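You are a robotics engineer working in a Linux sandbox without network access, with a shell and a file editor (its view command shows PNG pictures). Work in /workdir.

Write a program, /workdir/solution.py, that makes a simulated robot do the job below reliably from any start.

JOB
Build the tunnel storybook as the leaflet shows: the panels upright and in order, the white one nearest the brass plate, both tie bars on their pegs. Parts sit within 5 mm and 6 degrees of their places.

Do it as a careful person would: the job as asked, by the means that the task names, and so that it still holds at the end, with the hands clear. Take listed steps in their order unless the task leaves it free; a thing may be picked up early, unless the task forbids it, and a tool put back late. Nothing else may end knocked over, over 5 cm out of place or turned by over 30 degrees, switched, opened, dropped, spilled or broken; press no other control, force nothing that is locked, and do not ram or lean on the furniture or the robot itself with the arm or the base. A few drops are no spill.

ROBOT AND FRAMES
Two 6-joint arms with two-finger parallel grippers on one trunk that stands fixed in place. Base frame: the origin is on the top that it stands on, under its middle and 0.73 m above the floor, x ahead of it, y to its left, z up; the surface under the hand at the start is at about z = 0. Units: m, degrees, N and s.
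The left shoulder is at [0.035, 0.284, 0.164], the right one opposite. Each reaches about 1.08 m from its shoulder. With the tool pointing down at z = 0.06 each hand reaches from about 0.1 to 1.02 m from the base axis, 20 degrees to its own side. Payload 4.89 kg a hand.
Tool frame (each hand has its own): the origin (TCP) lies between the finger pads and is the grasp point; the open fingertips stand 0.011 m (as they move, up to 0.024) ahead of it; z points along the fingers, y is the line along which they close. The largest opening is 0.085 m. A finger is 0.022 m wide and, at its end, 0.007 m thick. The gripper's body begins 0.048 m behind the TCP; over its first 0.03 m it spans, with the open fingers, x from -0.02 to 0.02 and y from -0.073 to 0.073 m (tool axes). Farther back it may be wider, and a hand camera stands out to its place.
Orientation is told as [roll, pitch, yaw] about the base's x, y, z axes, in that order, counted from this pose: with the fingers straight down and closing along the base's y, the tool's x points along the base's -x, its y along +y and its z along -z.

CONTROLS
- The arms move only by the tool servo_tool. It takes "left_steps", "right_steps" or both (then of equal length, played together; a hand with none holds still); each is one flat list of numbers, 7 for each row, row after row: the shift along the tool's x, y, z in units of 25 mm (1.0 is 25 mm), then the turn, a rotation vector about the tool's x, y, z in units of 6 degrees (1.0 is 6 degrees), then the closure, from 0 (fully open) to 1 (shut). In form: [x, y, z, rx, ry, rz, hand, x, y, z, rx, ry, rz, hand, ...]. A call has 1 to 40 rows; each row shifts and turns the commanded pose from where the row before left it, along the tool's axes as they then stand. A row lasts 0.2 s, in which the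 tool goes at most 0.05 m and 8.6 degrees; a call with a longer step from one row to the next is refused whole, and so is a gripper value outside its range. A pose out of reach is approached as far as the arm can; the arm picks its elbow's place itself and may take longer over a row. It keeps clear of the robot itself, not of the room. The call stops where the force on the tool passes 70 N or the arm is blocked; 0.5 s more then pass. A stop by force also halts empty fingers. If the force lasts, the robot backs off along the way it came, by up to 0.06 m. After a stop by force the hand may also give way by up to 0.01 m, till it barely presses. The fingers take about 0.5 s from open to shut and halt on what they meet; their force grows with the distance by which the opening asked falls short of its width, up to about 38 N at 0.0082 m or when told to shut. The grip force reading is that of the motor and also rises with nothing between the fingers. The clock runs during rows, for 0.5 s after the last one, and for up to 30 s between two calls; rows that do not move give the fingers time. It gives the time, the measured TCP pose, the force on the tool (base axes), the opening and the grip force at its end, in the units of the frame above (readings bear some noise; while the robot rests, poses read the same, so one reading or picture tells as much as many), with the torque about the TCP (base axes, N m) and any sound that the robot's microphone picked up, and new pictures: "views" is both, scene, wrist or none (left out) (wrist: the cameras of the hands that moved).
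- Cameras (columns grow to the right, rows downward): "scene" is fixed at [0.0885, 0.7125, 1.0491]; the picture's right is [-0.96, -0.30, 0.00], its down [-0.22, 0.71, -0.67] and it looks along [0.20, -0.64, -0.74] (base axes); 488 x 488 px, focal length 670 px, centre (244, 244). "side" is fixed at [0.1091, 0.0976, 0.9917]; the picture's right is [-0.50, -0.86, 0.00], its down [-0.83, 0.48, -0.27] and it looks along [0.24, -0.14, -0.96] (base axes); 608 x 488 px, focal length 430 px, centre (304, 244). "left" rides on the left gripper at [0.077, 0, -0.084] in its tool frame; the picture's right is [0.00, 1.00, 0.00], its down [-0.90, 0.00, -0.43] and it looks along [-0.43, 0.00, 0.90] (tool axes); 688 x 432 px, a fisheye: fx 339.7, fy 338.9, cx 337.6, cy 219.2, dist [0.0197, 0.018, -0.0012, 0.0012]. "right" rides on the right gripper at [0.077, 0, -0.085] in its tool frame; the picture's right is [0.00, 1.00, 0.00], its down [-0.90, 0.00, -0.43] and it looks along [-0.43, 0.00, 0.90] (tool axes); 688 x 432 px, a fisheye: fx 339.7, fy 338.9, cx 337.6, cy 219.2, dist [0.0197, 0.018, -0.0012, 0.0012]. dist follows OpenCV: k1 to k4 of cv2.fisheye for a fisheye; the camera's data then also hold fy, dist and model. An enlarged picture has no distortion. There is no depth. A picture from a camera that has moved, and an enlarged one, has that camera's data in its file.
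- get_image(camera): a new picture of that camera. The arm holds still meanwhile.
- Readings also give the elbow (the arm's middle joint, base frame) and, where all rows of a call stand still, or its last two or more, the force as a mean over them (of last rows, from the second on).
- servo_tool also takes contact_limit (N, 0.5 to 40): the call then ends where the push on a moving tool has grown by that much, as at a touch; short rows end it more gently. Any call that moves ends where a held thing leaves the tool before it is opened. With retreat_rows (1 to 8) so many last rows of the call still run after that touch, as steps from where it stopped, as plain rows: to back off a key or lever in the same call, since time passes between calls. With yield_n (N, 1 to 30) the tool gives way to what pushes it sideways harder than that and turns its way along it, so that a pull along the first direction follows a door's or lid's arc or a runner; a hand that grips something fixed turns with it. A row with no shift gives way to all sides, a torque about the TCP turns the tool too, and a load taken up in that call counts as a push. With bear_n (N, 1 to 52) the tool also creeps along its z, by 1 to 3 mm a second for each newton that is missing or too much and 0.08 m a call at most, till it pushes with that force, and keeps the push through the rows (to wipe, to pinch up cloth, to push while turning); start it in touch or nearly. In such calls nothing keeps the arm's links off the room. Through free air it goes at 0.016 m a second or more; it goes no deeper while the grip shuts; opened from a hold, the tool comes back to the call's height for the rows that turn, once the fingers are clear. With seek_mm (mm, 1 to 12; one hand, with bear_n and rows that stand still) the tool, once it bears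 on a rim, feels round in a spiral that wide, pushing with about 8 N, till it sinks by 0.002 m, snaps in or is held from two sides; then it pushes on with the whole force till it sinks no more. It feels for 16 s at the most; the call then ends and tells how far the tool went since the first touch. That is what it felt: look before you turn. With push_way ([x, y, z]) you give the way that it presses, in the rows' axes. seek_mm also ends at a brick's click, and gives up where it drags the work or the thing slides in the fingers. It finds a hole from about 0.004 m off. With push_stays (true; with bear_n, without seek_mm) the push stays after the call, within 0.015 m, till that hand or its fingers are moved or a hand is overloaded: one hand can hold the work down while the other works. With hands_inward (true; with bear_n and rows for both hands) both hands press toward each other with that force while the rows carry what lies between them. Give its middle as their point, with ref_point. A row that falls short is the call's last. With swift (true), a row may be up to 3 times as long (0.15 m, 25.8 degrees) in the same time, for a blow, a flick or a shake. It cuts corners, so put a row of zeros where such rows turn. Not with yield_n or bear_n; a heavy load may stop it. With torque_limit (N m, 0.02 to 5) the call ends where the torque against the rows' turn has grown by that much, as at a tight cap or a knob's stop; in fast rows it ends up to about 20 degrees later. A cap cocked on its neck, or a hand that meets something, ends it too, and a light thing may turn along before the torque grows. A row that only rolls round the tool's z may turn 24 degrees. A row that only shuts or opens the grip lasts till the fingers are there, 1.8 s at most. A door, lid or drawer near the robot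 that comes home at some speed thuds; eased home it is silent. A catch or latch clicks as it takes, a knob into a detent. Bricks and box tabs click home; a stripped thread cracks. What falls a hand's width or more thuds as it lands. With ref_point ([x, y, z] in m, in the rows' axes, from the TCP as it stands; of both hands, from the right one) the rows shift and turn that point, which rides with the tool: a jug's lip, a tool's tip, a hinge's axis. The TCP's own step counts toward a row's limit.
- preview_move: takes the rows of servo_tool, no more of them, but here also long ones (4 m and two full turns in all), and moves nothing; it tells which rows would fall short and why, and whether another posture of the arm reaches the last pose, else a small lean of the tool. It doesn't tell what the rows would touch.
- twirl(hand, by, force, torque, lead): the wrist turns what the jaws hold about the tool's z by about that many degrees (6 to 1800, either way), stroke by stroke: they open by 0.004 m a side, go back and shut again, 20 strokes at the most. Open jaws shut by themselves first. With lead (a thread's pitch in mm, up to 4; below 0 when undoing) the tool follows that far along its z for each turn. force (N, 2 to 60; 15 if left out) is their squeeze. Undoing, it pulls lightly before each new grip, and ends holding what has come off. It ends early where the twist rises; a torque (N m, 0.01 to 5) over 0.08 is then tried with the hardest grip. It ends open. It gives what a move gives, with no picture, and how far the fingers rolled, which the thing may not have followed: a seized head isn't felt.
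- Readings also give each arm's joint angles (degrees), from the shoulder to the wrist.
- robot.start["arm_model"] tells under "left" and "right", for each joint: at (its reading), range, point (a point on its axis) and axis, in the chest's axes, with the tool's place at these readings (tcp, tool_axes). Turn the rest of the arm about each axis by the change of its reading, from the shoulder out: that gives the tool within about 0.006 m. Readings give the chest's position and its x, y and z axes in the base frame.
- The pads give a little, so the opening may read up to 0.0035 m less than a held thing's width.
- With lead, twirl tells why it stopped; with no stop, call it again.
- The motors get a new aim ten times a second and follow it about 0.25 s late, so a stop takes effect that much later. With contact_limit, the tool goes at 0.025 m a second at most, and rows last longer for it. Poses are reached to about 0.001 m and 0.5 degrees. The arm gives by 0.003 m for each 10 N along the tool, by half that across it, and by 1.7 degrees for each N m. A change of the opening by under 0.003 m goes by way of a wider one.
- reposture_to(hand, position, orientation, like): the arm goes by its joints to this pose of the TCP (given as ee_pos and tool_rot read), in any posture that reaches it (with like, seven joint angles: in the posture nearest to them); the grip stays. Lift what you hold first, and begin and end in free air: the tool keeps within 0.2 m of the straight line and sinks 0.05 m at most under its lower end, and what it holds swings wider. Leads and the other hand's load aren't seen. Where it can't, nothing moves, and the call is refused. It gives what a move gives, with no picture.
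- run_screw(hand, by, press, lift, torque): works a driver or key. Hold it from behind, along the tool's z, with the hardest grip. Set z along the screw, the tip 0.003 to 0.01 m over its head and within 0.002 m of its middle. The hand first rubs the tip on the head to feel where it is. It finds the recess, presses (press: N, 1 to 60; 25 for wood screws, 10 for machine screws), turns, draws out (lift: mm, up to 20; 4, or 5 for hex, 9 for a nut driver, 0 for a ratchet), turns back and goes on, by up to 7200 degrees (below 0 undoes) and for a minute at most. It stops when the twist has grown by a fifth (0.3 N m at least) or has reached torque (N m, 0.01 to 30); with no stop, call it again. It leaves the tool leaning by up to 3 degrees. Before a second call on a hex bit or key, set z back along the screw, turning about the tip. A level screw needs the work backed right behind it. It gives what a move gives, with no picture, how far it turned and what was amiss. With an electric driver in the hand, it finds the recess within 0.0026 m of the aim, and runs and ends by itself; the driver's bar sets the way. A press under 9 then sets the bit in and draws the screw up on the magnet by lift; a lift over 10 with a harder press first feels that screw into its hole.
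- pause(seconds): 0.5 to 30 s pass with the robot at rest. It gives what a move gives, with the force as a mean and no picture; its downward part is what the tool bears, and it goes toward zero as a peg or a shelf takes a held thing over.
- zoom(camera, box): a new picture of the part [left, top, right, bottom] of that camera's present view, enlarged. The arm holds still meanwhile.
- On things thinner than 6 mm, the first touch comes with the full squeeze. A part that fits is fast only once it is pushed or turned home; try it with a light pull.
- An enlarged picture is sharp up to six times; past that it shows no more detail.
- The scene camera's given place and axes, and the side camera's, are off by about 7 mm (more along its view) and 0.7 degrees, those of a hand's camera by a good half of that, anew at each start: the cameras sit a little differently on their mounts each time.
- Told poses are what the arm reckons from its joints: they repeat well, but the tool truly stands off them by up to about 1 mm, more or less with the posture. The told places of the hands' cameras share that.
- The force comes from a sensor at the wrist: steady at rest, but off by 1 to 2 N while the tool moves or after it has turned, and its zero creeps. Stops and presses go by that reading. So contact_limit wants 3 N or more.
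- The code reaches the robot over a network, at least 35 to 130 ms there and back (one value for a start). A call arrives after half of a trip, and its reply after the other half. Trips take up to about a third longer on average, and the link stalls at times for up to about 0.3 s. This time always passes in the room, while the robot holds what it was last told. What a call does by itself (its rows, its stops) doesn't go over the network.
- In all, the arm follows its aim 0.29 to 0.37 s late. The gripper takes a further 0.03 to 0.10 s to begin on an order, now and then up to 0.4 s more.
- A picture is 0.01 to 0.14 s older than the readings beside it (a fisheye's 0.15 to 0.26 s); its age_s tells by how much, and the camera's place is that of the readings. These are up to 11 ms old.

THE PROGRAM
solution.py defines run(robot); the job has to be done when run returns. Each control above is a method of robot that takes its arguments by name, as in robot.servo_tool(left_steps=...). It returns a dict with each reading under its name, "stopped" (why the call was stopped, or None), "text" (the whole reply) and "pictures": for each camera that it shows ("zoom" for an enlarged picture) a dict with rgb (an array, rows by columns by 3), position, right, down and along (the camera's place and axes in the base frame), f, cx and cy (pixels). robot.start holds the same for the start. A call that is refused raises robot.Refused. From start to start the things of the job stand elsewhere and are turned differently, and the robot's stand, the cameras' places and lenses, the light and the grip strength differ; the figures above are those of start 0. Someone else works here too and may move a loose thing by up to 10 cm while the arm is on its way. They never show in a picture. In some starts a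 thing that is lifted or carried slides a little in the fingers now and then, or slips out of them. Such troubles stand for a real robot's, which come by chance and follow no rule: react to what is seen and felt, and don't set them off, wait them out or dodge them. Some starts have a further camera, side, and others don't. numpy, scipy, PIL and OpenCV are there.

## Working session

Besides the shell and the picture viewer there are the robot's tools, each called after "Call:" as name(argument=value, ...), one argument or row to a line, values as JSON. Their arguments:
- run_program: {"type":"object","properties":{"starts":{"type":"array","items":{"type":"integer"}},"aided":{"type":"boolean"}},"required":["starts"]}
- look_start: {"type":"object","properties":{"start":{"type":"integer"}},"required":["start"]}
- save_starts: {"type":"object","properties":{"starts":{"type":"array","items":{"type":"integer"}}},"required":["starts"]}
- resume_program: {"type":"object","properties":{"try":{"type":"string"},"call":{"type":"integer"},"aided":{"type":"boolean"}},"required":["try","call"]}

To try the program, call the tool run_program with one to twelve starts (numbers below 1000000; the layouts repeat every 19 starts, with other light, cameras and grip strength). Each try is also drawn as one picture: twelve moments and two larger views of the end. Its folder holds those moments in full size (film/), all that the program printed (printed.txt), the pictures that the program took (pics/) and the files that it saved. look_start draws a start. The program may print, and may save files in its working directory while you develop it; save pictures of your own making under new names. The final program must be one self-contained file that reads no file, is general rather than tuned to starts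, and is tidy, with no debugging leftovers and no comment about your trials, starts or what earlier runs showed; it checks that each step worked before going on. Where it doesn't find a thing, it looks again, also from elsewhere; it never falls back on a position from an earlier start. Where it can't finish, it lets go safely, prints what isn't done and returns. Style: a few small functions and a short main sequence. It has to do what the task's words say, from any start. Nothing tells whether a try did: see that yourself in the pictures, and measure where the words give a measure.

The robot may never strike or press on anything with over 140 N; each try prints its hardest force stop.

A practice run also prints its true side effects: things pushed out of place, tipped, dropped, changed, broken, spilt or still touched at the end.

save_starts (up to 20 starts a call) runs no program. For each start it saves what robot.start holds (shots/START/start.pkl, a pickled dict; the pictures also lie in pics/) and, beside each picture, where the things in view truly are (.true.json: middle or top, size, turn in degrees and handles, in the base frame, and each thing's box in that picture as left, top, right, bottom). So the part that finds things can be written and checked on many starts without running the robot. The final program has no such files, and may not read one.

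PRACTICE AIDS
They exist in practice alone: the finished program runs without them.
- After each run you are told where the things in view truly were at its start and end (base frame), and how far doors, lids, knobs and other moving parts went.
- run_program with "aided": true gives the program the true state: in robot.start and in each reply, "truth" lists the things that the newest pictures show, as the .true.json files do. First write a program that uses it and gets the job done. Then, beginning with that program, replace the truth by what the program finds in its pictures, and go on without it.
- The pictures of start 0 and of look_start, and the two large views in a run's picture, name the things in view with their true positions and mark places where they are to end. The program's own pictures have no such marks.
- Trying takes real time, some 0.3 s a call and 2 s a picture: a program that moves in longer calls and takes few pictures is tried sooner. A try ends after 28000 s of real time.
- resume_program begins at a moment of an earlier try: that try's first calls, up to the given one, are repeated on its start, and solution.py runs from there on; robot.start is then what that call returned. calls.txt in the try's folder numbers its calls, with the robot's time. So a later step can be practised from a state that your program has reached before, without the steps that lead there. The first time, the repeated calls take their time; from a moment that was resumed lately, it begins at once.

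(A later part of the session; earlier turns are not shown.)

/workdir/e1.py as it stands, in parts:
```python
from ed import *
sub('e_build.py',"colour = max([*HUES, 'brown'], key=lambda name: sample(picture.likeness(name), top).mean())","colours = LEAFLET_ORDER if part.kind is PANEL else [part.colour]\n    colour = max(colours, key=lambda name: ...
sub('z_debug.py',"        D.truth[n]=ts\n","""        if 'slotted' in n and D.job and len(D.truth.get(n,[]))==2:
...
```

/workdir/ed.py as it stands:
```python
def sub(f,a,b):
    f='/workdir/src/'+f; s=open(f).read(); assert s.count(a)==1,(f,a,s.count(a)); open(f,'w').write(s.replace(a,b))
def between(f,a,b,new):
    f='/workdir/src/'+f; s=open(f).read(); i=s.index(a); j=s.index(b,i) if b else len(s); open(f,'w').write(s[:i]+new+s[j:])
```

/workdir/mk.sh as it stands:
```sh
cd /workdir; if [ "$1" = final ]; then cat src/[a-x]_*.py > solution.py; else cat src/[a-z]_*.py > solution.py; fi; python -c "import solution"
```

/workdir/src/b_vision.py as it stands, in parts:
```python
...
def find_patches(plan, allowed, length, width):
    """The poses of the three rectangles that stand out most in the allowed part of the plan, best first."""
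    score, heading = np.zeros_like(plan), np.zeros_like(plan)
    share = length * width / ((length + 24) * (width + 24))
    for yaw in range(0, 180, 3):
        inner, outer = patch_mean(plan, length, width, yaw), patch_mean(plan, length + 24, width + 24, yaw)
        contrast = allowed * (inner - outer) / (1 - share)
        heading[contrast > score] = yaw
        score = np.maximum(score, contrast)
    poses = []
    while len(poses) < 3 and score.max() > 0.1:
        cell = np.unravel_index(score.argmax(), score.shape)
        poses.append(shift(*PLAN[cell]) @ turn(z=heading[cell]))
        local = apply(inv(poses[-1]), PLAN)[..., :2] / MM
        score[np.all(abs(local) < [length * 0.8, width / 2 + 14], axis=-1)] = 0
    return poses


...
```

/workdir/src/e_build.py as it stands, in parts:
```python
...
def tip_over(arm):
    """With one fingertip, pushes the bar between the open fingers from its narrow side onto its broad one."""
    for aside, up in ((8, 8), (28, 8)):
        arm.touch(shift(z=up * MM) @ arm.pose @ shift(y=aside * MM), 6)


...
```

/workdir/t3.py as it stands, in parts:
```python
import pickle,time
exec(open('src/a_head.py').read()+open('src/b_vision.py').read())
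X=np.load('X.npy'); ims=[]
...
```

View /workdir/pics/leaf_all.png

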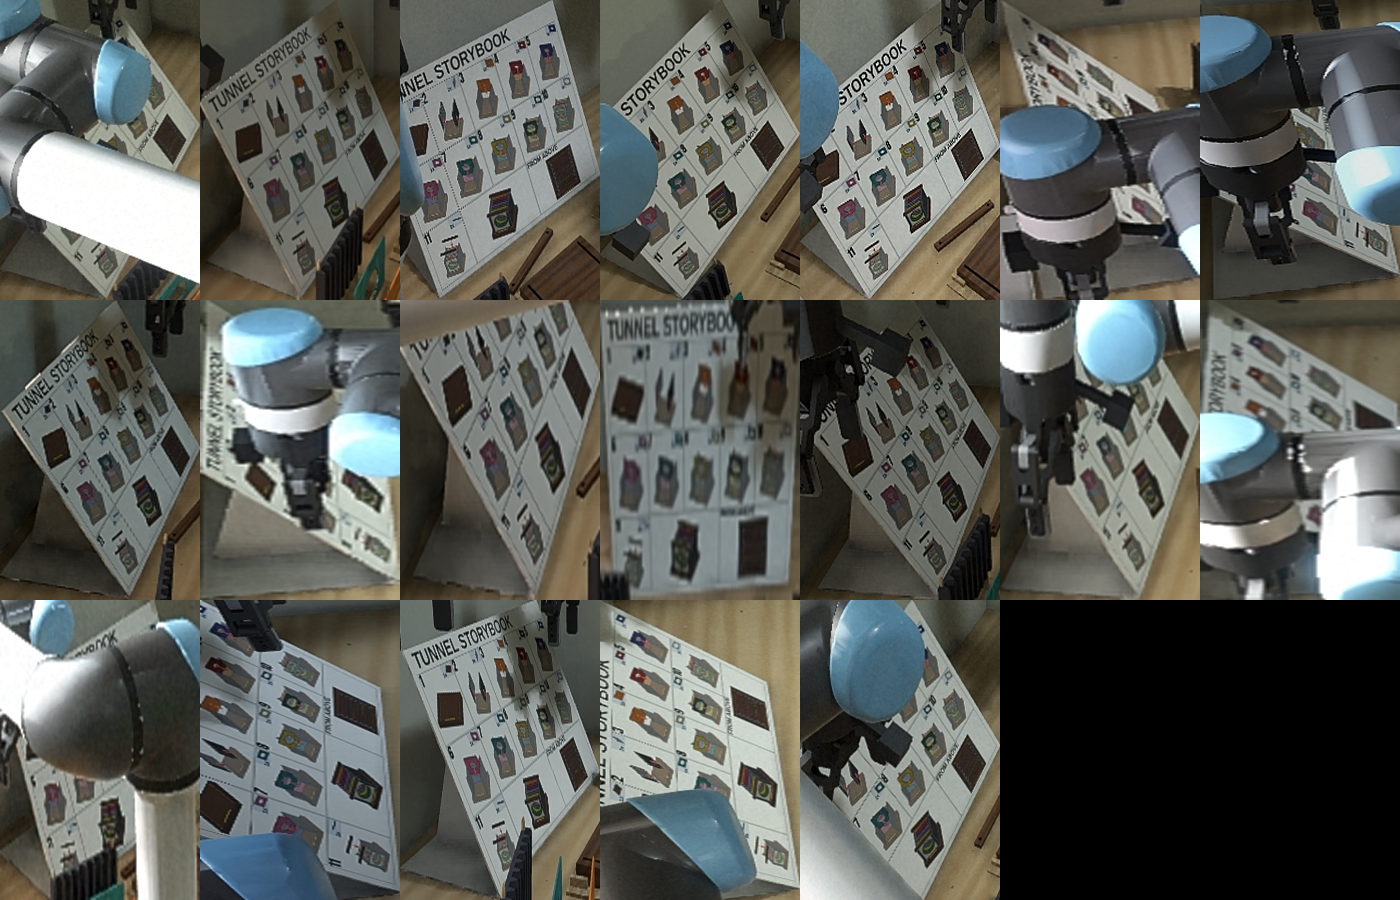

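View /workdir/pics/a.png

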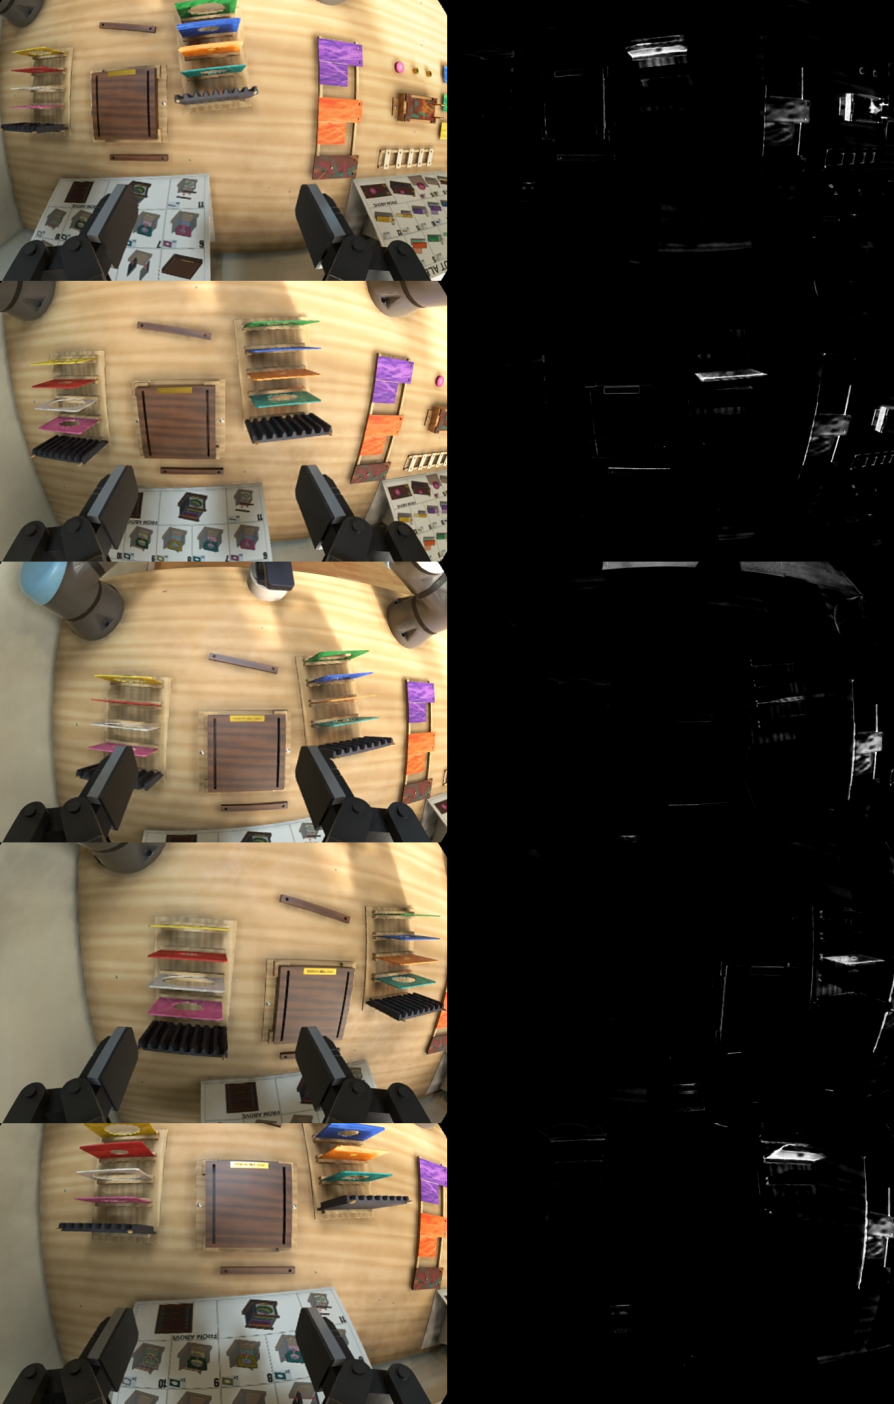

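```bash
cd /workdir; python - <<'E'
from ed import *
sub('b_vision.py',"score.max() > 0.1:","score.max() > 0.07:")
sub('e_build.py','"""With one fingertip, pushes the bar between the open fingers from its narrow side onto its broad one."""','"""With one rising fingertip, rolls the bar between the open fingers from its narrow side onto its broad one."""')
E
sh mk.sh final; awk 'length>120' solution.py; wc -l solution.py; grep -n -i -E "LOG|debug|truth|open\(" solution.py; cp solution.py old/final_v2.py; python -m pyflakes solution.py 2>&1 | head
```

```text
861 solution.py
126:# Each paint's hue as (log red/green, log blue/green), less that of the table.
197:    logs = np.log(cv2.GaussianBlur(np.float32(rgb), (0, 0), 0.7) + 8)
198:    return logs[..., ::2] - logs[..., 1:2], logs.mean(axis=2)
251:        total = total + shown * np.log(sample(picture.likeness(colour), picture.project(points)) + 0.1)
python3.13: No module named pyflakes
```

Call:
run_program(
  starts=[57,58,59,60,61,62,63,64,65,66,67,68],
)

```text
start 57: the program ran to its end; ended at 448 s after 270 calls; force stops 0; side effects: none; picture: runs/037_start57/film.png
truly, at the start (base frame, m): black pleated side middle [0.457, 0.128, 0.069], turned 167.0 degrees; black pleated side middle [0.452, -0.294, 0.069], turned 176.0 degrees; white painted panel middle [0.357, -0.288, 0.051], turned -94.0 degrees; green painted panel middle [0.277, 0.169, 0.051], turned -103.0 degrees; yellow painted panel middle [0.268, -0.283, 0.051], turned -94.0 degrees; teal painted panel middle [0.409, 0.139, 0.051], turned -103.0 degrees; pink painted panel middle [0.402, -0.291, 0.051], turned -94.0 degrees; blue painted panel middle [0.321, 0.159, 0.051], turned -103.0 degrees; red painted panel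 middle [0.312, -0.286, 0.051], turned -94.0 degrees; orange painted panel middle [0.365, 0.149, 0.051], turned -103.0 degrees; dark tie bar middle [0.167, -0.347, 0.005], turned 80.0 degrees; dark tie bar middle [0.473, -0.094, 0.005], turned 80.0 degrees; storybook leaflet middle [0.624, -0.062, 0.133], turned -90.0 degrees; slotted rack middle [0.373, 0.147, 0.01], turned -103.0 degrees; brown front cover middle [0.49, 0.442, 0.014], turned -90.0 degrees; orange page flap middle [0.405, 0.42, 0.012], turned to -0.0 degrees (shut 180.0, open 0.0)
truly, at the end (base frame, m): black pleated side middle [0.341, -0.004, 0.076], turned -90.0 degrees; black pleated side middle [0.341, -0.121, 0.076], turned 90.0 degrees; white painted panel middle [0.282, -0.063, 0.078], turned -90.0 degrees; green painted panel middle [0.298, -0.062, 0.078], turned -90.0 degrees; yellow painted panel middle [0.316, -0.063, 0.078], turned -90.0 degrees; teal painted panel middle [0.333, -0.063, 0.078], turned -90.0 degrees; pink painted panel middle [0.35, -0.063, 0.078], turned -90.0 degrees; blue painted panel middle [0.366, -0.063, 0.078], turned -90.0 degrees; red painted panel middle [0.383, -0.063, 0.078], turned -90.0 degrees; orange painted panel middle [0.4, -0.063, 0.078], turned -90.0 degrees; dark tie bar middle [0.405, -0.063, 0.131], turned 90.0 degrees; dark tie bar middle [0.275, -0.063, 0.131], turned 90.0 degrees; dark wooden plinth middle [0.341, -0.063, 0.019], turned -90.0 degrees; slotted rack middle [0.374, 0.147, 0.01], turned -103.0 degrees; slotted rack middle [0.369, -0.289, 0.01], turned -94.0 degrees; storybook leaflet middle [0.624, -0.062, 0.133], turned -90.0 degrees
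truly, parts that move: orange page flap turns from 180 (shut) to 0 (open) degrees: -0 at the start, -0 to -0 on the way, -0 at the end; purple page flap turns from 180 (shut) to 0 (open) degrees: -0 at the start, -0 to -0 on the way, -0 at the end
The storybook is built.

start 58: the program ran to its end; ended at 512 s after 270 calls; force stops 0; side effects: none; picture: runs/037_start58/film.png
truly, at the start (base frame, m): black pleated side middle [0.501, 0.162, 0.069], turned -175.0 degrees; black pleated side middle [0.457, -0.307, 0.069], turned -176.0 degrees; white painted panel middle [0.362, -0.314, 0.051], turned -86.0 degrees; green painted panel middle [0.317, 0.146, 0.051], turned -85.0 degrees; yellow painted panel middle [0.272, -0.321, 0.051], turned -86.0 degrees; teal painted panel middle [0.452, 0.158, 0.051], turned -85.0 degrees; pink painted panel middle [0.407, -0.311, 0.051], turned -86.0 degrees; blue painted panel middle [0.362, 0.15, 0.051], turned -85.0 degrees; red painted panel middle [0.317, -0.317, 0.051], turned -86.0 degrees; orange painted panel middle [0.407, 0.154, 0.051], turned -85.0 degrees; dark tie bar middle [0.18, -0.067, 0.005], turned 81.0 degrees; dark tie bar middle [0.528, -0.055, 0.005], turned -93.0 degrees; slotted rack middle [0.415, 0.155, 0.01], turned -85.0 degrees; orange page flap middle [0.455, 0.42, 0.012], turned to -0.0 degrees (shut 180.0, open 0.0); storybook leaflet middle [0.671, -0.031, 0.133], turned -89.0 degrees; brown front cover middle [0.54, 0.442, 0.014], turned -90.0 degrees
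truly, at the end (base frame, m): black pleated side middle [0.391, -0.121, 0.076], turned 90.0 degrees; black pleated side middle [0.391, -0.004, 0.076], turned -90.0 degrees; white painted panel middle [0.332, -0.063, 0.078], turned -90.0 degrees; green painted panel middle [0.349, -0.062, 0.078], turned -90.0 degrees; yellow painted panel middle [0.366, -0.063, 0.078], turned -90.0 degrees; teal painted panel middle [0.383, -0.063, 0.078], turned -90.0 degrees; pink painted panel middle [0.399, -0.062, 0.078], turned -90.0 degrees; blue painted panel middle [0.417, -0.062, 0.078], turned -90.0 degrees; red painted panel middle [0.433, -0.063, 0.078], turned -90.0 degrees; orange painted panel middle [0.45, -0.063, 0.078], turned -90.0 degrees; dark tie bar middle [0.326, -0.062, 0.131], turned 90.0 degrees; dark tie bar middle [0.456, -0.062, 0.131], turned -90.0 degrees; dark wooden plinth middle [0.391, -0.062, 0.019], turned -90.0 degrees; slotted rack middle [0.377, -0.313, 0.01], turned -86.0 degrees; slotted rack middle [0.417, 0.155, 0.01], turned -85.0 degrees; storybook leaflet middle [0.671, -0.031, 0.133], turned -89.0 degrees
truly, parts that move: orange page flap turns from 180 (shut) to 0 (open) degrees: -0 at the start, -0 to -0 on the way, -0 at the end; purple page flap turns from 180 (shut) to 0 (open) degrees: -0 at the start, -0 to -0 on the way, -0 at the end
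back tie bar: stopped in row 11 (left hand): the held thing left the tool; the commanded pose is now the measured one
The storybook is built.

start 59: the program ran to its end; ended at 501 s after 279 calls; force stops 0; side effects: none; picture: runs/037_start59/film.png
truly, at the start (base frame, m): black pleated side middle [0.33, 0.04, 0.069], turned 177.0 degrees; black pleated side middle [0.403, -0.389, 0.069], turned -163.0 degrees; white painted panel middle [0.312, -0.416, 0.051], turned -73.0 degrees; green painted panel middle [0.146, 0.05, 0.051], turned -93.0 degrees; yellow painted panel middle [0.226, -0.442, 0.051], turned -73.0 degrees; teal painted panel middle [0.281, 0.042, 0.051], turned -93.0 degrees; pink painted panel middle [0.355, -0.404, 0.051], turned -73.0 degrees; blue painted panel middle [0.191, 0.047, 0.051], turned -93.0 degrees; red painted panel middle [0.269, -0.429, 0.051], turned -73.0 degrees; orange painted panel middle [0.236, 0.045, 0.051], turned -93.0 degrees; dark tie bar middle [0.096, -0.151, 0.005], turned -2.0 degrees; dark tie bar middle [0.419, -0.152, 0.005], turned -72.0 degrees; storybook leaflet middle [0.572, -0.192, 0.133], turned -92.0 degrees; slotted rack middle [0.244, 0.044, 0.01], turned -93.0 degrees; slotted rack middle [0.32, -0.414, 0.01], turned -73.0 degrees; dark wooden plinth middle [0.29, -0.162, 0.019], turned -90.0 degrees
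truly, at the end (base frame, m): black pleated side middle [0.29, -0.104, 0.076], turned -90.0 degrees; black pleated side middle [0.291, -0.221, 0.076], turned 90.0 degrees; white painted panel middle [0.231, -0.162, 0.078], turned -90.0 degrees; green painted panel middle [0.249, -0.163, 0.078], turned -90.0 degrees; yellow painted panel middle [0.266, -0.163, 0.078], turned -90.0 degrees; teal painted panel middle [0.283, -0.163, 0.078], turned -90.0 degrees; pink painted panel middle [0.3, -0.163, 0.078], turned -90.0 degrees; blue painted panel middle [0.316, -0.163, 0.078], turned -90.0 degrees; red painted panel middle [0.333, -0.163, 0.078], turned -90.0 degrees; orange painted panel middle [0.35, -0.163, 0.078], turned -90.0 degrees; dark tie bar middle [0.225, -0.162, 0.131], turned -90.0 degrees; dark tie bar middle [0.355, -0.162, 0.131], turned -90.0 degrees; dark wooden plinth middle [0.291, -0.162, 0.019], turned -90.0 degrees; slotted rack middle [0.243, 0.044, 0.01], turned -93.0 degrees; slotted rack middle [0.318, -0.415, 0.01], turned -74.0 degrees; storybook leaflet middle [0.572, -0.192, 0.133], turned -92.0 degrees
truly, parts that move: orange page flap turns from 180 (shut) to 0 (open) degrees: -0 at the start, -0 to -0 on the way, -0 at the end; purple page flap turns from 180 (shut) to 0 (open) degrees: -0 at the start, -0 to -0 on the way, -0 at the end
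yellow panel: stopped in row 8 (left hand): the held thing left the tool; the commanded pose is now the measured one
white panel: it does not go in
The storybook is built.

start 60: the program ran to its end; ended at 916 s after 398 calls; force stops 0; side effects: none; picture: runs/037_start60/film.png
truly, at the start (base frame, m): black pleated side middle [0.514, 0.127, 0.069], turned 173.0 degrees; black pleated side middle [0.403, -0.319, 0.069], turned -156.0 degrees; white painted panel middle [0.316, -0.357, 0.051], turned -66.0 degrees; green painted panel middle [0.33, 0.149, 0.051], turned -97.0 degrees; yellow painted panel middle [0.234, -0.393, 0.051], turned -66.0 degrees; teal painted panel middle [0.464, 0.133, 0.051], turned -97.0 degrees; pink painted panel middle [0.357, -0.339, 0.051], turned -66.0 degrees; blue painted panel middle [0.375, 0.143, 0.051], turned -97.0 degrees; red painted panel middle [0.275, -0.375, 0.051], turned -66.0 degrees; orange painted panel middle [0.42, 0.138, 0.051], turned -97.0 degrees; dark tie bar middle [0.212, -0.079, 0.005], turned -179.0 degrees; dark tie bar middle [0.534, -0.178, 0.005], turned -92.0 degrees; storybook leaflet middle [0.674, -0.112, 0.133], turned -90.0 degrees; brown front cover middle [0.54, 0.392, 0.014], turned -90.0 degrees; orange page flap middle [0.455, 0.37, 0.012], turned to -0.0 degrees (shut 180.0, open 0.0); dark wooden plinth middle [0.39, -0.112, 0.019], turned -90.0 degrees
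truly, at the end (base frame, m): black pleated side middle [0.39, -0.17, 0.076], turned 90.0 degrees; black pleated side middle [0.39, -0.054, 0.076], turned -90.0 degrees; white painted panel middle [0.331, -0.112, 0.078], turned -90.0 degrees; green painted panel middle [0.348, -0.112, 0.078], turned -90.0 degrees; yellow painted panel middle [0.365, -0.112, 0.078], turned -90.0 degrees; teal painted panel middle [0.382, -0.112, 0.078], turned -90.0 degrees; pink painted panel middle [0.399, -0.112, 0.078], turned -90.0 degrees; blue painted panel middle [0.416, -0.112, 0.078], turned -90.0 degrees; red painted panel middle [0.433, -0.112, 0.078], turned -90.0 degrees; orange painted panel middle [0.45, -0.112, 0.078], turned -90.0 degrees; dark tie bar middle [0.325, -0.112, 0.131], turned -90.0 degrees; dark tie bar middle [0.455, -0.112, 0.131], turned -90.0 degrees; dark wooden plinth middle [0.391, -0.112, 0.019], turned -90.0 degrees; slotted rack middle [0.426, 0.137, 0.01], turned -97.0 degrees; slotted rack middle [0.326, -0.351, 0.01], turned -66.0 degrees; storybook leaflet middle [0.674, -0.112, 0.133], turned -90.0 degrees
truly, parts that move: orange page flap turns from 180 (shut) to 0 (open) degrees: -0 at the start, -0 to -0 on the way, -0 at the end; purple page flap turns from 180 (shut) to 0 (open) degrees: -0 at the start, -0 to -0 on the way, -0 at the end
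front tie bar: the fingers met something on their way
left side: it does not go in
left side: it does not go in
left side: it does not go in
green panel: stopped in row 8 (left hand): the held thing left the tool; the commanded pose is now the measured one
The storybook is built.

start 61: the program ran to its end; ended at 447 s after 253 calls; force stops 0; side effects: none; picture: runs/037_start61/film.png
truly, at the start (base frame, m): black pleated side middle [0.421, 0.22, 0.069], turned -149.0 degrees; black pleated side middle [0.51, -0.306, 0.069], turned 173.0 degrees; white painted panel middle [0.416, -0.294, 0.051], turned -97.0 degrees; green painted panel middle [0.262, 0.126, 0.051], turned -59.0 degrees; yellow painted panel middle [0.326, -0.283, 0.051], turned -97.0 degrees; teal painted panel middle [0.378, 0.195, 0.051], turned -59.0 degrees; pink painted panel middle [0.46, -0.3, 0.051], turned -97.0 degrees; blue painted panel middle [0.301, 0.149, 0.051], turned -59.0 degrees; red painted panel middle [0.371, -0.288, 0.051], turned -97.0 degrees; orange painted panel middle [0.34, 0.172, 0.051], turned -59.0 degrees; dark tie bar middle [0.175, -0.317, 0.005], turned -154.0 degrees; dark tie bar middle [0.524, -0.079, 0.005], turned -103.0 degrees; brown front cover middle [0.54, 0.442, 0.014], turned -90.0 degrees; storybook leaflet middle [0.672, -0.067, 0.133], turned -90.0 degrees; orange page flap middle [0.455, 0.42, 0.012], turned to -0.0 degrees (shut 180.0, open 0.0); orange fold-up page middle [0.4, 0.442, 0.012], turned -90.0 degrees
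truly, at the end (base frame, m): black pleated side middle [0.391, -0.004, 0.076], turned -90.0 degrees; black pleated side middle [0.39, -0.121, 0.076], turned 90.0 degrees; white painted panel middle [0.331, -0.063, 0.078], turned -90.0 degrees; green painted panel middle [0.349, -0.063, 0.078], turned -90.0 degrees; yellow painted panel middle [0.366, -0.063, 0.078], turned -90.0 degrees; teal painted panel middle [0.383, -0.063, 0.078], turned -90.0 degrees; pink painted panel middle [0.399, -0.063, 0.078], turned -90.0 degrees; blue painted panel middle [0.416, -0.063, 0.078], turned -90.0 degrees; red painted panel middle [0.433, -0.062, 0.078], turned -90.0 degrees; orange painted panel middle [0.45, -0.063, 0.078], turned -90.0 degrees; dark tie bar middle [0.325, -0.062, 0.131], turned -90.0 degrees; dark tie bar middle [0.455, -0.062, 0.131], turned -91.0 degrees; dark wooden plinth middle [0.391, -0.063, 0.019], turned -90.0 degrees; slotted rack middle [0.424, -0.295, 0.01], turned -97.0 degrees; slotted rack middle [0.347, 0.176, 0.01], turned -59.0 degrees; storybook leaflet middle [0.672, -0.067, 0.133], turned -90.0 degrees
truly, parts that move: orange page flap turns from 180 (shut) to 0 (open) degrees: -0 at the start, -0 to -0 on the way, -0 at the end; purple page flap turns from 180 (shut) to 0 (open) degrees: -0 at the start, -0 to -0 on the way, -0 at the end
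The storybook is built.

start 62: the program ran to its end; ended at 413 s after 234 calls; force stops 0; side effects: none; picture: runs/037_start62/film.png
truly, at the start (base frame, m): black pleated side middle [0.424, 0.15, 0.069], turned -178.0 degrees; black pleated side middle [0.441, -0.252, 0.069], turned -166.0 degrees; white painted panel middle [0.349, -0.274, 0.051], turned -76.0 degrees; green painted panel middle [0.24, 0.144, 0.051], turned -88.0 degrees; yellow painted panel middle [0.262, -0.296, 0.051], turned -76.0 degrees; teal painted panel middle [0.375, 0.148, 0.051], turned -88.0 degrees; pink painted panel middle [0.393, -0.264, 0.051], turned -76.0 degrees; blue painted panel middle [0.285, 0.145, 0.051], turned -88.0 degrees; red painted panel middle [0.305, -0.285, 0.051], turned -76.0 degrees; orange painted panel middle [0.33, 0.147, 0.051], turned -88.0 degrees; dark tie bar middle [0.134, -0.261, 0.005], turned 61.0 degrees; dark tie bar middle [0.143, -0.025, 0.005], turned 98.0 degrees; storybook leaflet middle [0.608, -0.098, 0.133], turned -88.0 degrees; brown front cover middle [0.49, 0.443, 0.014], turned -90.0 degrees; slotted rack middle [0.338, 0.147, 0.01], turned -88.0 degrees; orange page flap middle [0.405, 0.42, 0.012], turned to -0.0 degrees (shut 180.0, open 0.0)
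truly, at the end (base frame, m): black pleated side middle [0.341, -0.005, 0.076], turned -90.0 degrees; black pleated side middle [0.341, -0.121, 0.076], turned 90.0 degrees; white painted panel middle [0.35, -0.274, 0.051], turned -76.0 degrees; green painted panel middle [0.238, 0.144, 0.051], turned -88.0 degrees; yellow painted panel middle [0.304, -0.285, 0.026], turned -76.0 degrees; teal painted panel middle [0.332, -0.063, 0.078], turned -90.0 degrees; pink painted panel middle [0.35, -0.063, 0.078], turned -90.0 degrees; blue painted panel middle [0.366, -0.063, 0.078], turned -90.0 degrees; red painted panel middle [0.383, -0.063, 0.078], turned -90.0 degrees; orange painted panel middle [0.4, -0.063, 0.078], turned -90.0 degrees; dark tie bar middle [0.134, -0.261, 0.005], turned 61.0 degrees; dark tie bar middle [0.143, -0.025, 0.005], turned 98.0 degrees; slotted rack middle [0.356, -0.273, 0.01], turned -76.0 degrees; dark wooden plinth middle [0.34, -0.063, 0.019], turned -90.0 degrees
truly, parts that move: orange page flap turns from 180 (shut) to 0 (open) degrees: -0 at the start, -0 to -0 on the way, -0 at the end; purple page flap turns from 180 (shut) to 0 (open) degrees: -0 at the start, -0 to -0 on the way, -0 at the end
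yellow panel: stopped in row 10 (left hand): the held thing left the tool; the commanded pose is now the measured one
Stopped: the yellow panel was not found
Not in place: yellow panel, green panel, white panel, back tie bar, front tie bar

start 63: the program ran to its end; ended at 441 s after 253 calls; force stops 0; side effects: none; picture: runs/037_start63/film.png
truly, at the start (base frame, m): black pleated side middle [0.368, 0.201, 0.069], turned -150.0 degrees; black pleated side middle [0.389, -0.282, 0.069], turned -176.0 degrees; white painted panel middle [0.294, -0.288, 0.051], turned -86.0 degrees; green painted panel middle [0.207, 0.109, 0.051], turned -60.0 degrees; yellow painted panel middle [0.205, -0.294, 0.051], turned -86.0 degrees; teal painted panel middle [0.324, 0.176, 0.051], turned -60.0 degrees; pink painted panel middle [0.339, -0.285, 0.051], turned -86.0 degrees; blue painted panel middle [0.246, 0.131, 0.051], turned -60.0 degrees; red painted panel middle [0.249, -0.291, 0.051], turned -86.0 degrees; orange painted panel middle [0.285, 0.154, 0.051], turned -60.0 degrees; dark tie bar middle [0.162, -0.086, 0.005], turned 151.0 degrees; dark tie bar middle [0.475, -0.056, 0.005], turned -98.0 degrees; storybook leaflet middle [0.617, 0.008, 0.133], turned -89.0 degrees; dark wooden plinth middle [0.34, -0.062, 0.019], turned -90.0 degrees; brown front cover middle [0.49, 0.442, 0.014], turned -90.0 degrees; orange page flap middle [0.405, 0.42, 0.012], turned to -0.0 degrees (shut 180.0, open 0.0)
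truly, at the end (base frame, m): black pleated side middle [0.341, -0.121, 0.076], turned 90.0 degrees; black pleated side middle [0.341, -0.004, 0.076], turned -90.0 degrees; white painted panel middle [0.281, -0.063, 0.078], turned -90.0 degrees; green painted panel middle [0.299, -0.062, 0.078], turned -90.0 degrees; yellow painted panel middle [0.316, -0.063, 0.078], turned -90.0 degrees; teal painted panel middle [0.333, -0.063, 0.078], turned -90.0 degrees; pink painted panel middle [0.35, -0.063, 0.078], turned -90.0 degrees; blue painted panel middle [0.367, -0.063, 0.078], turned -90.0 degrees; red painted panel middle [0.383, -0.062, 0.078], turned -90.0 degrees; orange painted panel middle [0.4, -0.062, 0.078], turned -90.0 degrees; dark tie bar middle [0.276, -0.062, 0.131], turned 90.0 degrees; dark tie bar middle [0.406, -0.063, 0.131], turned -90.0 degrees; dark wooden plinth middle [0.341, -0.062, 0.019], turned -90.0 degrees; slotted rack middle [0.304, -0.288, 0.01], turned -86.0 degrees; slotted rack middle [0.294, 0.159, 0.01], turned -60.0 degrees; storybook leaflet middle [0.617, 0.008, 0.133], turned -89.0 degrees
truly, parts that move: orange page flap turns from 180 (shut) to 0 (open) degrees: -0 at the start, -0 to -0 on the way, -0 at the end; purple page flap turns from 180 (shut) to 0 (open) degrees: -0 at the start, -0 to -0 on the way, -0 at the end
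The storybook is built.

start 64: the program ran to its end; ended at 568 s after 300 calls; force stops 0; side effects: none; picture: runs/037_start64/film.png
truly, at the start (base frame, m): black pleated side middle [0.449, 0.186, 0.069], turned -169.0 degrees; black pleated side middle [0.376, -0.261, 0.069], turned -154.0 degrees; white painted panel middle [0.291, -0.303, 0.051], turned -64.0 degrees; green painted panel middle [0.267, 0.152, 0.051], turned -79.0 degrees; yellow painted panel middle [0.21, -0.343, 0.051], turned -64.0 degrees; teal painted panel middle [0.4, 0.177, 0.051], turned -79.0 degrees; pink painted panel middle [0.331, -0.283, 0.051], turned -64.0 degrees; blue painted panel middle [0.311, 0.16, 0.051], turned -79.0 degrees; red painted panel middle [0.25, -0.323, 0.051], turned -64.0 degrees; orange painted panel middle [0.356, 0.168, 0.051], turned -79.0 degrees; dark tie bar middle [0.193, -0.043, 0.005], turned -90.0 degrees; dark tie bar middle [0.483, -0.103, 0.005], turned -102.0 degrees; storybook leaflet middle [0.617, -0.106, 0.133], turned -90.0 degrees; brown front cover middle [0.49, 0.442, 0.014], turned -90.0 degrees; orange page flap middle [0.405, 0.42, 0.012], turned to -0.0 degrees (shut 180.0, open 0.0); dark wooden plinth middle [0.34, -0.062, 0.019], turned -90.0 degrees
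truly, at the end (base frame, m): black pleated side middle [0.34, -0.005, 0.076], turned -90.0 degrees; black pleated side middle [0.34, -0.122, 0.076], turned 90.0 degrees; white painted panel middle [0.281, -0.063, 0.078], turned -90.0 degrees; green painted panel middle [0.298, -0.063, 0.078], turned -90.0 degrees; yellow painted panel middle [0.315, -0.063, 0.078], turned -90.0 degrees; teal painted panel middle [0.332, -0.063, 0.078], turned -90.0 degrees; pink painted panel middle [0.349, -0.063, 0.078], turned -90.0 degrees; blue painted panel middle [0.366, -0.063, 0.078], turned -90.0 degrees; red painted panel middle [0.383, -0.063, 0.078], turned -90.0 degrees; orange painted panel middle [0.4, -0.063, 0.078], turned -90.0 degrees; dark tie bar middle [0.275, -0.064, 0.131], turned -90.0 degrees; dark tie bar middle [0.404, -0.064, 0.131], turned -90.0 degrees; dark wooden plinth middle [0.341, -0.063, 0.019], turned -90.0 degrees; slotted rack middle [0.296, -0.301, 0.01], turned -64.0 degrees; slotted rack middle [0.36, 0.17, 0.01], turned -80.0 degrees; storybook leaflet middle [0.617, -0.106, 0.133], turned -90.0 degrees
truly, parts that move: orange page flap turns from 180 (shut) to 0 (open) degrees: -0 at the start, -0 to -0 on the way, -0 at the end; purple page flap turns from 180 (shut) to 0 (open) degrees: -0 at the start, -0 to -0 on the way, -0 at the end
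back tie bar: the fingers met something on their way
The storybook is built.

start 65: the program ran to its end; ended at 482 s after 255 calls; force stops 0; side effects: none; picture: runs/037_start65/film.png
truly, at the start (base frame, m): black pleated side middle [0.377, 0.147, 0.069], turned -174.0 degrees; black pleated side middle [0.428, -0.307, 0.069], turned 176.0 degrees; white painted panel middle [0.334, -0.3, 0.051], turned -94.0 degrees; green painted panel middle [0.194, 0.127, 0.051], turned -84.0 degrees; yellow painted panel middle [0.244, -0.293, 0.051], turned -94.0 degrees; teal painted panel middle [0.328, 0.141, 0.051], turned -84.0 degrees; pink painted panel middle [0.379, -0.303, 0.051], turned -94.0 degrees; blue painted panel middle [0.238, 0.132, 0.051], turned -84.0 degrees; red painted panel middle [0.289, -0.296, 0.051], turned -94.0 degrees; orange painted panel middle [0.283, 0.136, 0.051], turned -84.0 degrees; dark tie bar middle [0.203, -0.065, 0.005], turned -102.0 degrees; dark tie bar middle [0.515, -0.041, 0.005], turned 90.0 degrees; storybook leaflet middle [0.663, -0.075, 0.133], turned -86.0 degrees; brown front cover middle [0.54, 0.442, 0.014], turned -90.0 degrees; orange page flap middle [0.455, 0.42, 0.012], turned to -0.0 degrees (shut 180.0, open 0.0); orange fold-up page middle [0.4, 0.442, 0.012], turned -90.0 degrees
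truly, at the end (base frame, m): black pleated side middle [0.391, -0.121, 0.076], turned 90.0 degrees; black pleated side middle [0.391, -0.004, 0.076], turned -90.0 degrees; white painted panel middle [0.331, -0.062, 0.078], turned -90.0 degrees; green painted panel middle [0.349, -0.063, 0.078], turned -90.0 degrees; yellow painted panel middle [0.366, -0.063, 0.078], turned -90.0 degrees; teal painted panel middle [0.383, -0.063, 0.078], turned -90.0 degrees; pink painted panel middle [0.4, -0.063, 0.078], turned -90.0 degrees; blue painted panel middle [0.417, -0.063, 0.078], turned -90.0 degrees; red painted panel middle [0.434, -0.063, 0.078], turned -90.0 degrees; orange painted panel middle [0.45, -0.063, 0.078], turned -90.0 degrees; dark tie bar middle [0.325, -0.062, 0.131], turned -90.0 degrees; dark tie bar middle [0.455, -0.063, 0.131], turned 90.0 degrees; dark wooden plinth middle [0.391, -0.063, 0.019], turned -90.0 degrees; slotted rack middle [0.342, -0.3, 0.01], turned -95.0 degrees; slotted rack middle [0.291, 0.137, 0.01], turned -84.0 degrees; storybook leaflet middle [0.663, -0.075, 0.133], turned -86.0 degrees
truly, parts that move: orange page flap turns from 180 (shut) to 0 (open) degrees: -0 at the start, -0 to -0 on the way, -0 at the end; purple page flap turns from 180 (shut) to 0 (open) degrees: -0 at the start, -0 to -0 on the way, -0 at the end
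The storybook is built.

start 66: the program ran to its end; ended at 441 s after 253 calls; force stops 0; side effects: none; picture: runs/037_start66/film.png
truly, at the start (base frame, m): black pleated side middle [0.412, 0.134, 0.069], turned 168.0 degrees; black pleated side middle [0.359, -0.31, 0.069], turned 172.0 degrees; white painted panel middle [0.265, -0.297, 0.051], turned -98.0 degrees; green painted panel middle [0.231, 0.173, 0.051], turned -102.0 degrees; yellow painted panel middle [0.176, -0.284, 0.051], turned -98.0 degrees; teal painted panel middle [0.363, 0.144, 0.051], turned -102.0 degrees; pink painted panel middle [0.31, -0.303, 0.051], turned -98.0 degrees; blue painted panel middle [0.275, 0.163, 0.051], turned -102.0 degrees; red painted panel middle [0.221, -0.29, 0.051], turned -98.0 degrees; orange painted panel middle [0.319, 0.154, 0.051], turned -102.0 degrees; dark tie bar middle [0.147, -0.146, 0.005], turned 5.0 degrees; dark tie bar middle [0.479, -0.09, 0.005], turned 70.0 degrees; storybook leaflet middle [0.624, -0.062, 0.133], turned -90.0 degrees; brown front cover middle [0.49, 0.442, 0.014], turned -90.0 degrees; orange page flap middle [0.405, 0.42, 0.012], turned to -0.0 degrees (shut 180.0, open 0.0); dark wooden plinth middle [0.34, -0.062, 0.019], turned -90.0 degrees
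truly, at the end (base frame, m): black pleated side middle [0.341, -0.005, 0.076], turned -90.0 degrees; black pleated side middle [0.34, -0.122, 0.076], turned 90.0 degrees; white painted panel middle [0.281, -0.063, 0.078], turned -90.0 degrees; green painted panel middle [0.299, -0.063, 0.078], turned -90.0 degrees; yellow painted panel middle [0.316, -0.063, 0.078], turned -90.0 degrees; teal painted panel middle [0.333, -0.063, 0.078], turned -90.0 degrees; pink painted panel middle [0.35, -0.063, 0.078], turned -90.0 degrees; blue painted panel middle [0.367, -0.063, 0.078], turned -90.0 degrees; red painted panel middle [0.384, -0.063, 0.078], turned -90.0 degrees; orange painted panel middle [0.4, -0.063, 0.078], turned -90.0 degrees; dark tie bar middle [0.275, -0.064, 0.131], turned 90.0 degrees; dark tie bar middle [0.404, -0.064, 0.131], turned 90.0 degrees; dark wooden plinth middle [0.341, -0.063, 0.019], turned -90.0 degrees; slotted rack middle [0.326, 0.152, 0.01], turned -102.0 degrees; slotted rack middle [0.274, -0.298, 0.01], turned -98.0 degrees; storybook leaflet middle [0.624, -0.062, 0.133], turned -90.0 degrees
truly, parts that move: orange page flap turns from 180 (shut) to 0 (open) degrees: -0 at the start, -0 to -0 on the way, -0 at the end; purple page flap turns from 180 (shut) to 0 (open) degrees: -0 at the start, -0 to -0 on the way, -0 at the end
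The storybook is built.

start 67: the program ran to its end; ended at 502 s after 272 calls; force stops 0; side effects: none; picture: runs/037_start67/film.png
truly, at the start (base frame, m): black pleated side middle [0.523, 0.126, 0.069], turned 175.0 degrees; black pleated side middle [0.451, -0.355, 0.069], turned 165.0 degrees; white painted panel middle [0.36, -0.329, 0.051], turned -105.0 degrees; green painted panel middle [0.339, 0.143, 0.051], turned -95.0 degrees; yellow painted panel middle [0.273, -0.305, 0.051], turned -105.0 degrees; teal painted panel middle [0.474, 0.131, 0.051], turned -95.0 degrees; pink painted panel middle [0.403, -0.341, 0.051], turned -105.0 degrees; blue painted panel middle [0.384, 0.139, 0.051], turned -95.0 degrees; red painted panel middle [0.316, -0.317, 0.051], turned -105.0 degrees; orange painted panel middle [0.429, 0.135, 0.051], turned -95.0 degrees; dark tie bar middle [0.201, 0.093, 0.005], turned 103.0 degrees; dark tie bar middle [0.547, -0.187, 0.005], turned -91.0 degrees; storybook leaflet middle [0.674, -0.112, 0.133], turned -90.0 degrees; slotted rack middle [0.437, 0.134, 0.01], turned -95.0 degrees; orange page flap middle [0.455, 0.37, 0.012], turned to -0.0 degrees (shut 180.0, open 0.0); brown front cover middle [0.54, 0.393, 0.014], turned -90.0 degrees
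truly, at the end (base frame, m): black pleated side middle [0.39, -0.054, 0.076], turned -90.0 degrees; black pleated side middle [0.39, -0.171, 0.076], turned 90.0 degrees; white painted panel middle [0.331, -0.113, 0.078], turned -90.0 degrees; green painted panel middle [0.348, -0.113, 0.078], turned -90.0 degrees; yellow painted panel middle [0.365, -0.113, 0.078], turned -90.0 degrees; teal painted panel middle [0.382, -0.113, 0.078], turned -90.0 degrees; pink painted panel middle [0.399, -0.113, 0.078], turned -90.0 degrees; blue painted panel middle [0.416, -0.113, 0.078], turned -90.0 degrees; red painted panel middle [0.433, -0.113, 0.078], turned -90.0 degrees; orange painted panel middle [0.45, -0.113, 0.078], turned -90.0 degrees; dark tie bar middle [0.454, -0.113, 0.131], turned 90.0 degrees; dark tie bar middle [0.325, -0.112, 0.131], turned -90.0 degrees; dark wooden plinth middle [0.391, -0.113, 0.019], turned -90.0 degrees; slotted rack middle [0.366, -0.331, 0.01], turned -106.0 degrees; slotted rack middle [0.434, 0.134, 0.01], turned -95.0 degrees; storybook leaflet middle [0.674, -0.112, 0.133], turned -90.0 degrees
truly, parts that move: orange page flap turns from 180 (shut) to 0 (open) degrees: -0 at the start, -0 to -0 on the way, -0 at the end; purple page flap turns from 180 (shut) to 0 (open) degrees: -0 at the start, -0 to -0 on the way, -0 at the end
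front tie bar: it does not sit squarely in the fingers
The storybook is built.

start 68: the program ran to its end; ended at 504 s after 284 calls; force stops 0; side effects: none; picture: runs/037_start68/film.png
truly, at the start (base frame, m): black pleated side middle [0.509, 0.082, 0.069], turned 171.0 degrees; black pleated side middle [0.484, -0.33, 0.069], turned -169.0 degrees; white painted panel middle [0.391, -0.347, 0.051], turned -79.0 degrees; green painted panel middle [0.326, 0.11, 0.051], turned -99.0 degrees; yellow painted panel middle [0.303, -0.364, 0.051], turned -79.0 degrees; teal painted panel middle [0.46, 0.089, 0.051], turned -99.0 degrees; pink painted panel middle [0.435, -0.339, 0.051], turned -79.0 degrees; blue painted panel middle [0.371, 0.103, 0.051], turned -99.0 degrees; red painted panel middle [0.347, -0.356, 0.051], turned -79.0 degrees; orange painted panel middle [0.415, 0.096, 0.051], turned -99.0 degrees; dark tie bar middle [0.197, -0.175, 0.005], turned 168.0 degrees; dark tie bar middle [0.513, -0.157, 0.005], turned -93.0 degrees; storybook leaflet middle [0.662, -0.157, 0.133], turned -91.0 degrees; slotted rack middle [0.423, 0.095, 0.01], turned -99.0 degrees; slotted rack middle [0.399, -0.346, 0.01], turned -79.0 degrees; dark wooden plinth middle [0.39, -0.112, 0.019], turned -90.0 degrees
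truly, at the end (base frame, m): black pleated side middle [0.39, -0.054, 0.076], turned -90.0 degrees; black pleated side middle [0.39, -0.171, 0.076], turned 90.0 degrees; white painted panel middle [0.331, -0.113, 0.078], turned -90.0 degrees; green painted panel middle [0.348, -0.113, 0.078], turned -90.0 degrees; yellow painted panel middle [0.365, -0.113, 0.078], turned -90.0 degrees; teal painted panel middle [0.382, -0.113, 0.078], turned -90.0 degrees; pink painted panel middle [0.399, -0.113, 0.078], turned -90.0 degrees; blue painted panel middle [0.416, -0.113, 0.078], turned -90.0 degrees; red painted panel middle [0.433, -0.113, 0.078], turned -90.0 degrees; orange painted panel middle [0.45, -0.113, 0.078], turned -90.0 degrees; dark tie bar middle [0.325, -0.113, 0.131], turned 90.0 degrees; dark tie bar middle [0.454, -0.113, 0.131], turned -90.0 degrees; dark wooden plinth middle [0.391, -0.113, 0.019], turned -90.0 degrees; slotted rack middle [0.398, -0.346, 0.01], turned -79.0 degrees; slotted rack middle [0.418, 0.096, 0.01], turned -98.0 degrees; storybook leaflet middle [0.662, -0.157, 0.133], turned -91.0 degrees
truly, parts that move: orange page flap turns from 180 (shut) to 0 (open) degrees: -0 at the start, -0 to -0 on the way, -0 at the end; purple page flap turns from 180 (shut) to 0 (open) degrees: -0 at the start, -0 to -0 on the way, -0 at the end
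back tie bar: the fingers closed to 0 mm instead of 14
The storybook is built.
```

```bash
cd /workdir
ls runs/037_start60/pics | grep png | tr '\n' ' ' | cut -c1-900; echo; sed -n 60,135p runs/037_start60/calls.txt | awk '{printf "%s:%s:%s ",$1,$2,substr($4,1,2)}'
```

```text
000_left.png 000_right.png 000_scene.png 000_side.png 007_left.png 011_left.png 014_left.png 017_left.png 021_left.png 023_zoom.png 026_zoom.png 028_zoom.png 031_zoom.png 033_zoom.png 036_zoom.png 038_zoom.png 040_zoom.png 044_zoom.png 052_zoom.png 056_zoom.png 061_left.png 064_left.png 067_left.png 071_left.png 074_left.png 078_zoom.png 087_zoom.png 095_zoom.png 099_zoom.png 108_zoom.png 117_zoom.png 125_zoom.png 139_zoom.png 148_zoom.png 157_zoom.png 165_zoom.png 179_zoom.png 187_zoom.png 196_zoom.png 204_zoom.png 218_zoom.png 227_zoom.png 237_zoom.png 240_zoom.png 248_zoom.png 256_zoom.png 259_zoom.png 273_zoom.png 276_zoom.png 289_zoom.png 293_zoom.png 306_zoom.png 309_zoom.png 323_zoom.png 326_zoom.png 340_zoom.png 343_zoom.png 357_zoom.png 360_zoom.png 369_zoom.png 383_zoom.png 386_zoom.png 399_zoom.png 402_zoom.png 411_zoom.png 418_zoom.png 421_zoom.png 429_zoom.png 436_zoom.png 

60:111.1:ge 61:111.2:pr 62:113.6:se 63:113.7:ge 64:143.8:pr 65:146.5:se 66:146.6:zo 67:147.0:pr 68:148.5:se 69:155.0:se 70:156.5:se 71:159.5:se 72:161.3:se 73:162.6:se 74:162.7:zo 75:165.0:se 76:167.5:se 77:169.0:se 78:172.0:se 79:172.1:pr 80:173.4:se 81:173.5:zo 82:173.9:pr 83:177.0:se 84:177.1:zo 85:177.9:pr 86:179.6:se 87:182.3:se 88:183.8:se 89:186.6:se 90:189.5:se 91:190.9:se 92:190.9:zo 93:193.1:se 94:195.6:se 95:212.9:se 96:215.7:se 97:217.0:se 98:218.4:se 99:218.4:zo 100:220.5:se 101:222.6:se 102:239.9:se 103:242.5:se 104:243.8:se 105:245.2:se 106:245.3:zo 107:247.4:se 108:249.5:se 109:266.9:se 110:269.4:se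 111:273.0:se 112:280.0:se 113:297.3:se 114:299.7:se 115:301.6:se 116:301.8:pr 117:303.3:se 118:303.4:zo 119:304.2:pr 120:305.9:se 121:308.6:se 122:310.1:se 123:312.9:se 124:315.8:se 125:317.2:se 126:317.3:zo 127:319.4:se 128:321.4:se 129:338.7:se 130:339.8:se 131:342.4:se 132:343.7:se 133:345.1:se 134:345.1:zo 135:347.3:se 
```

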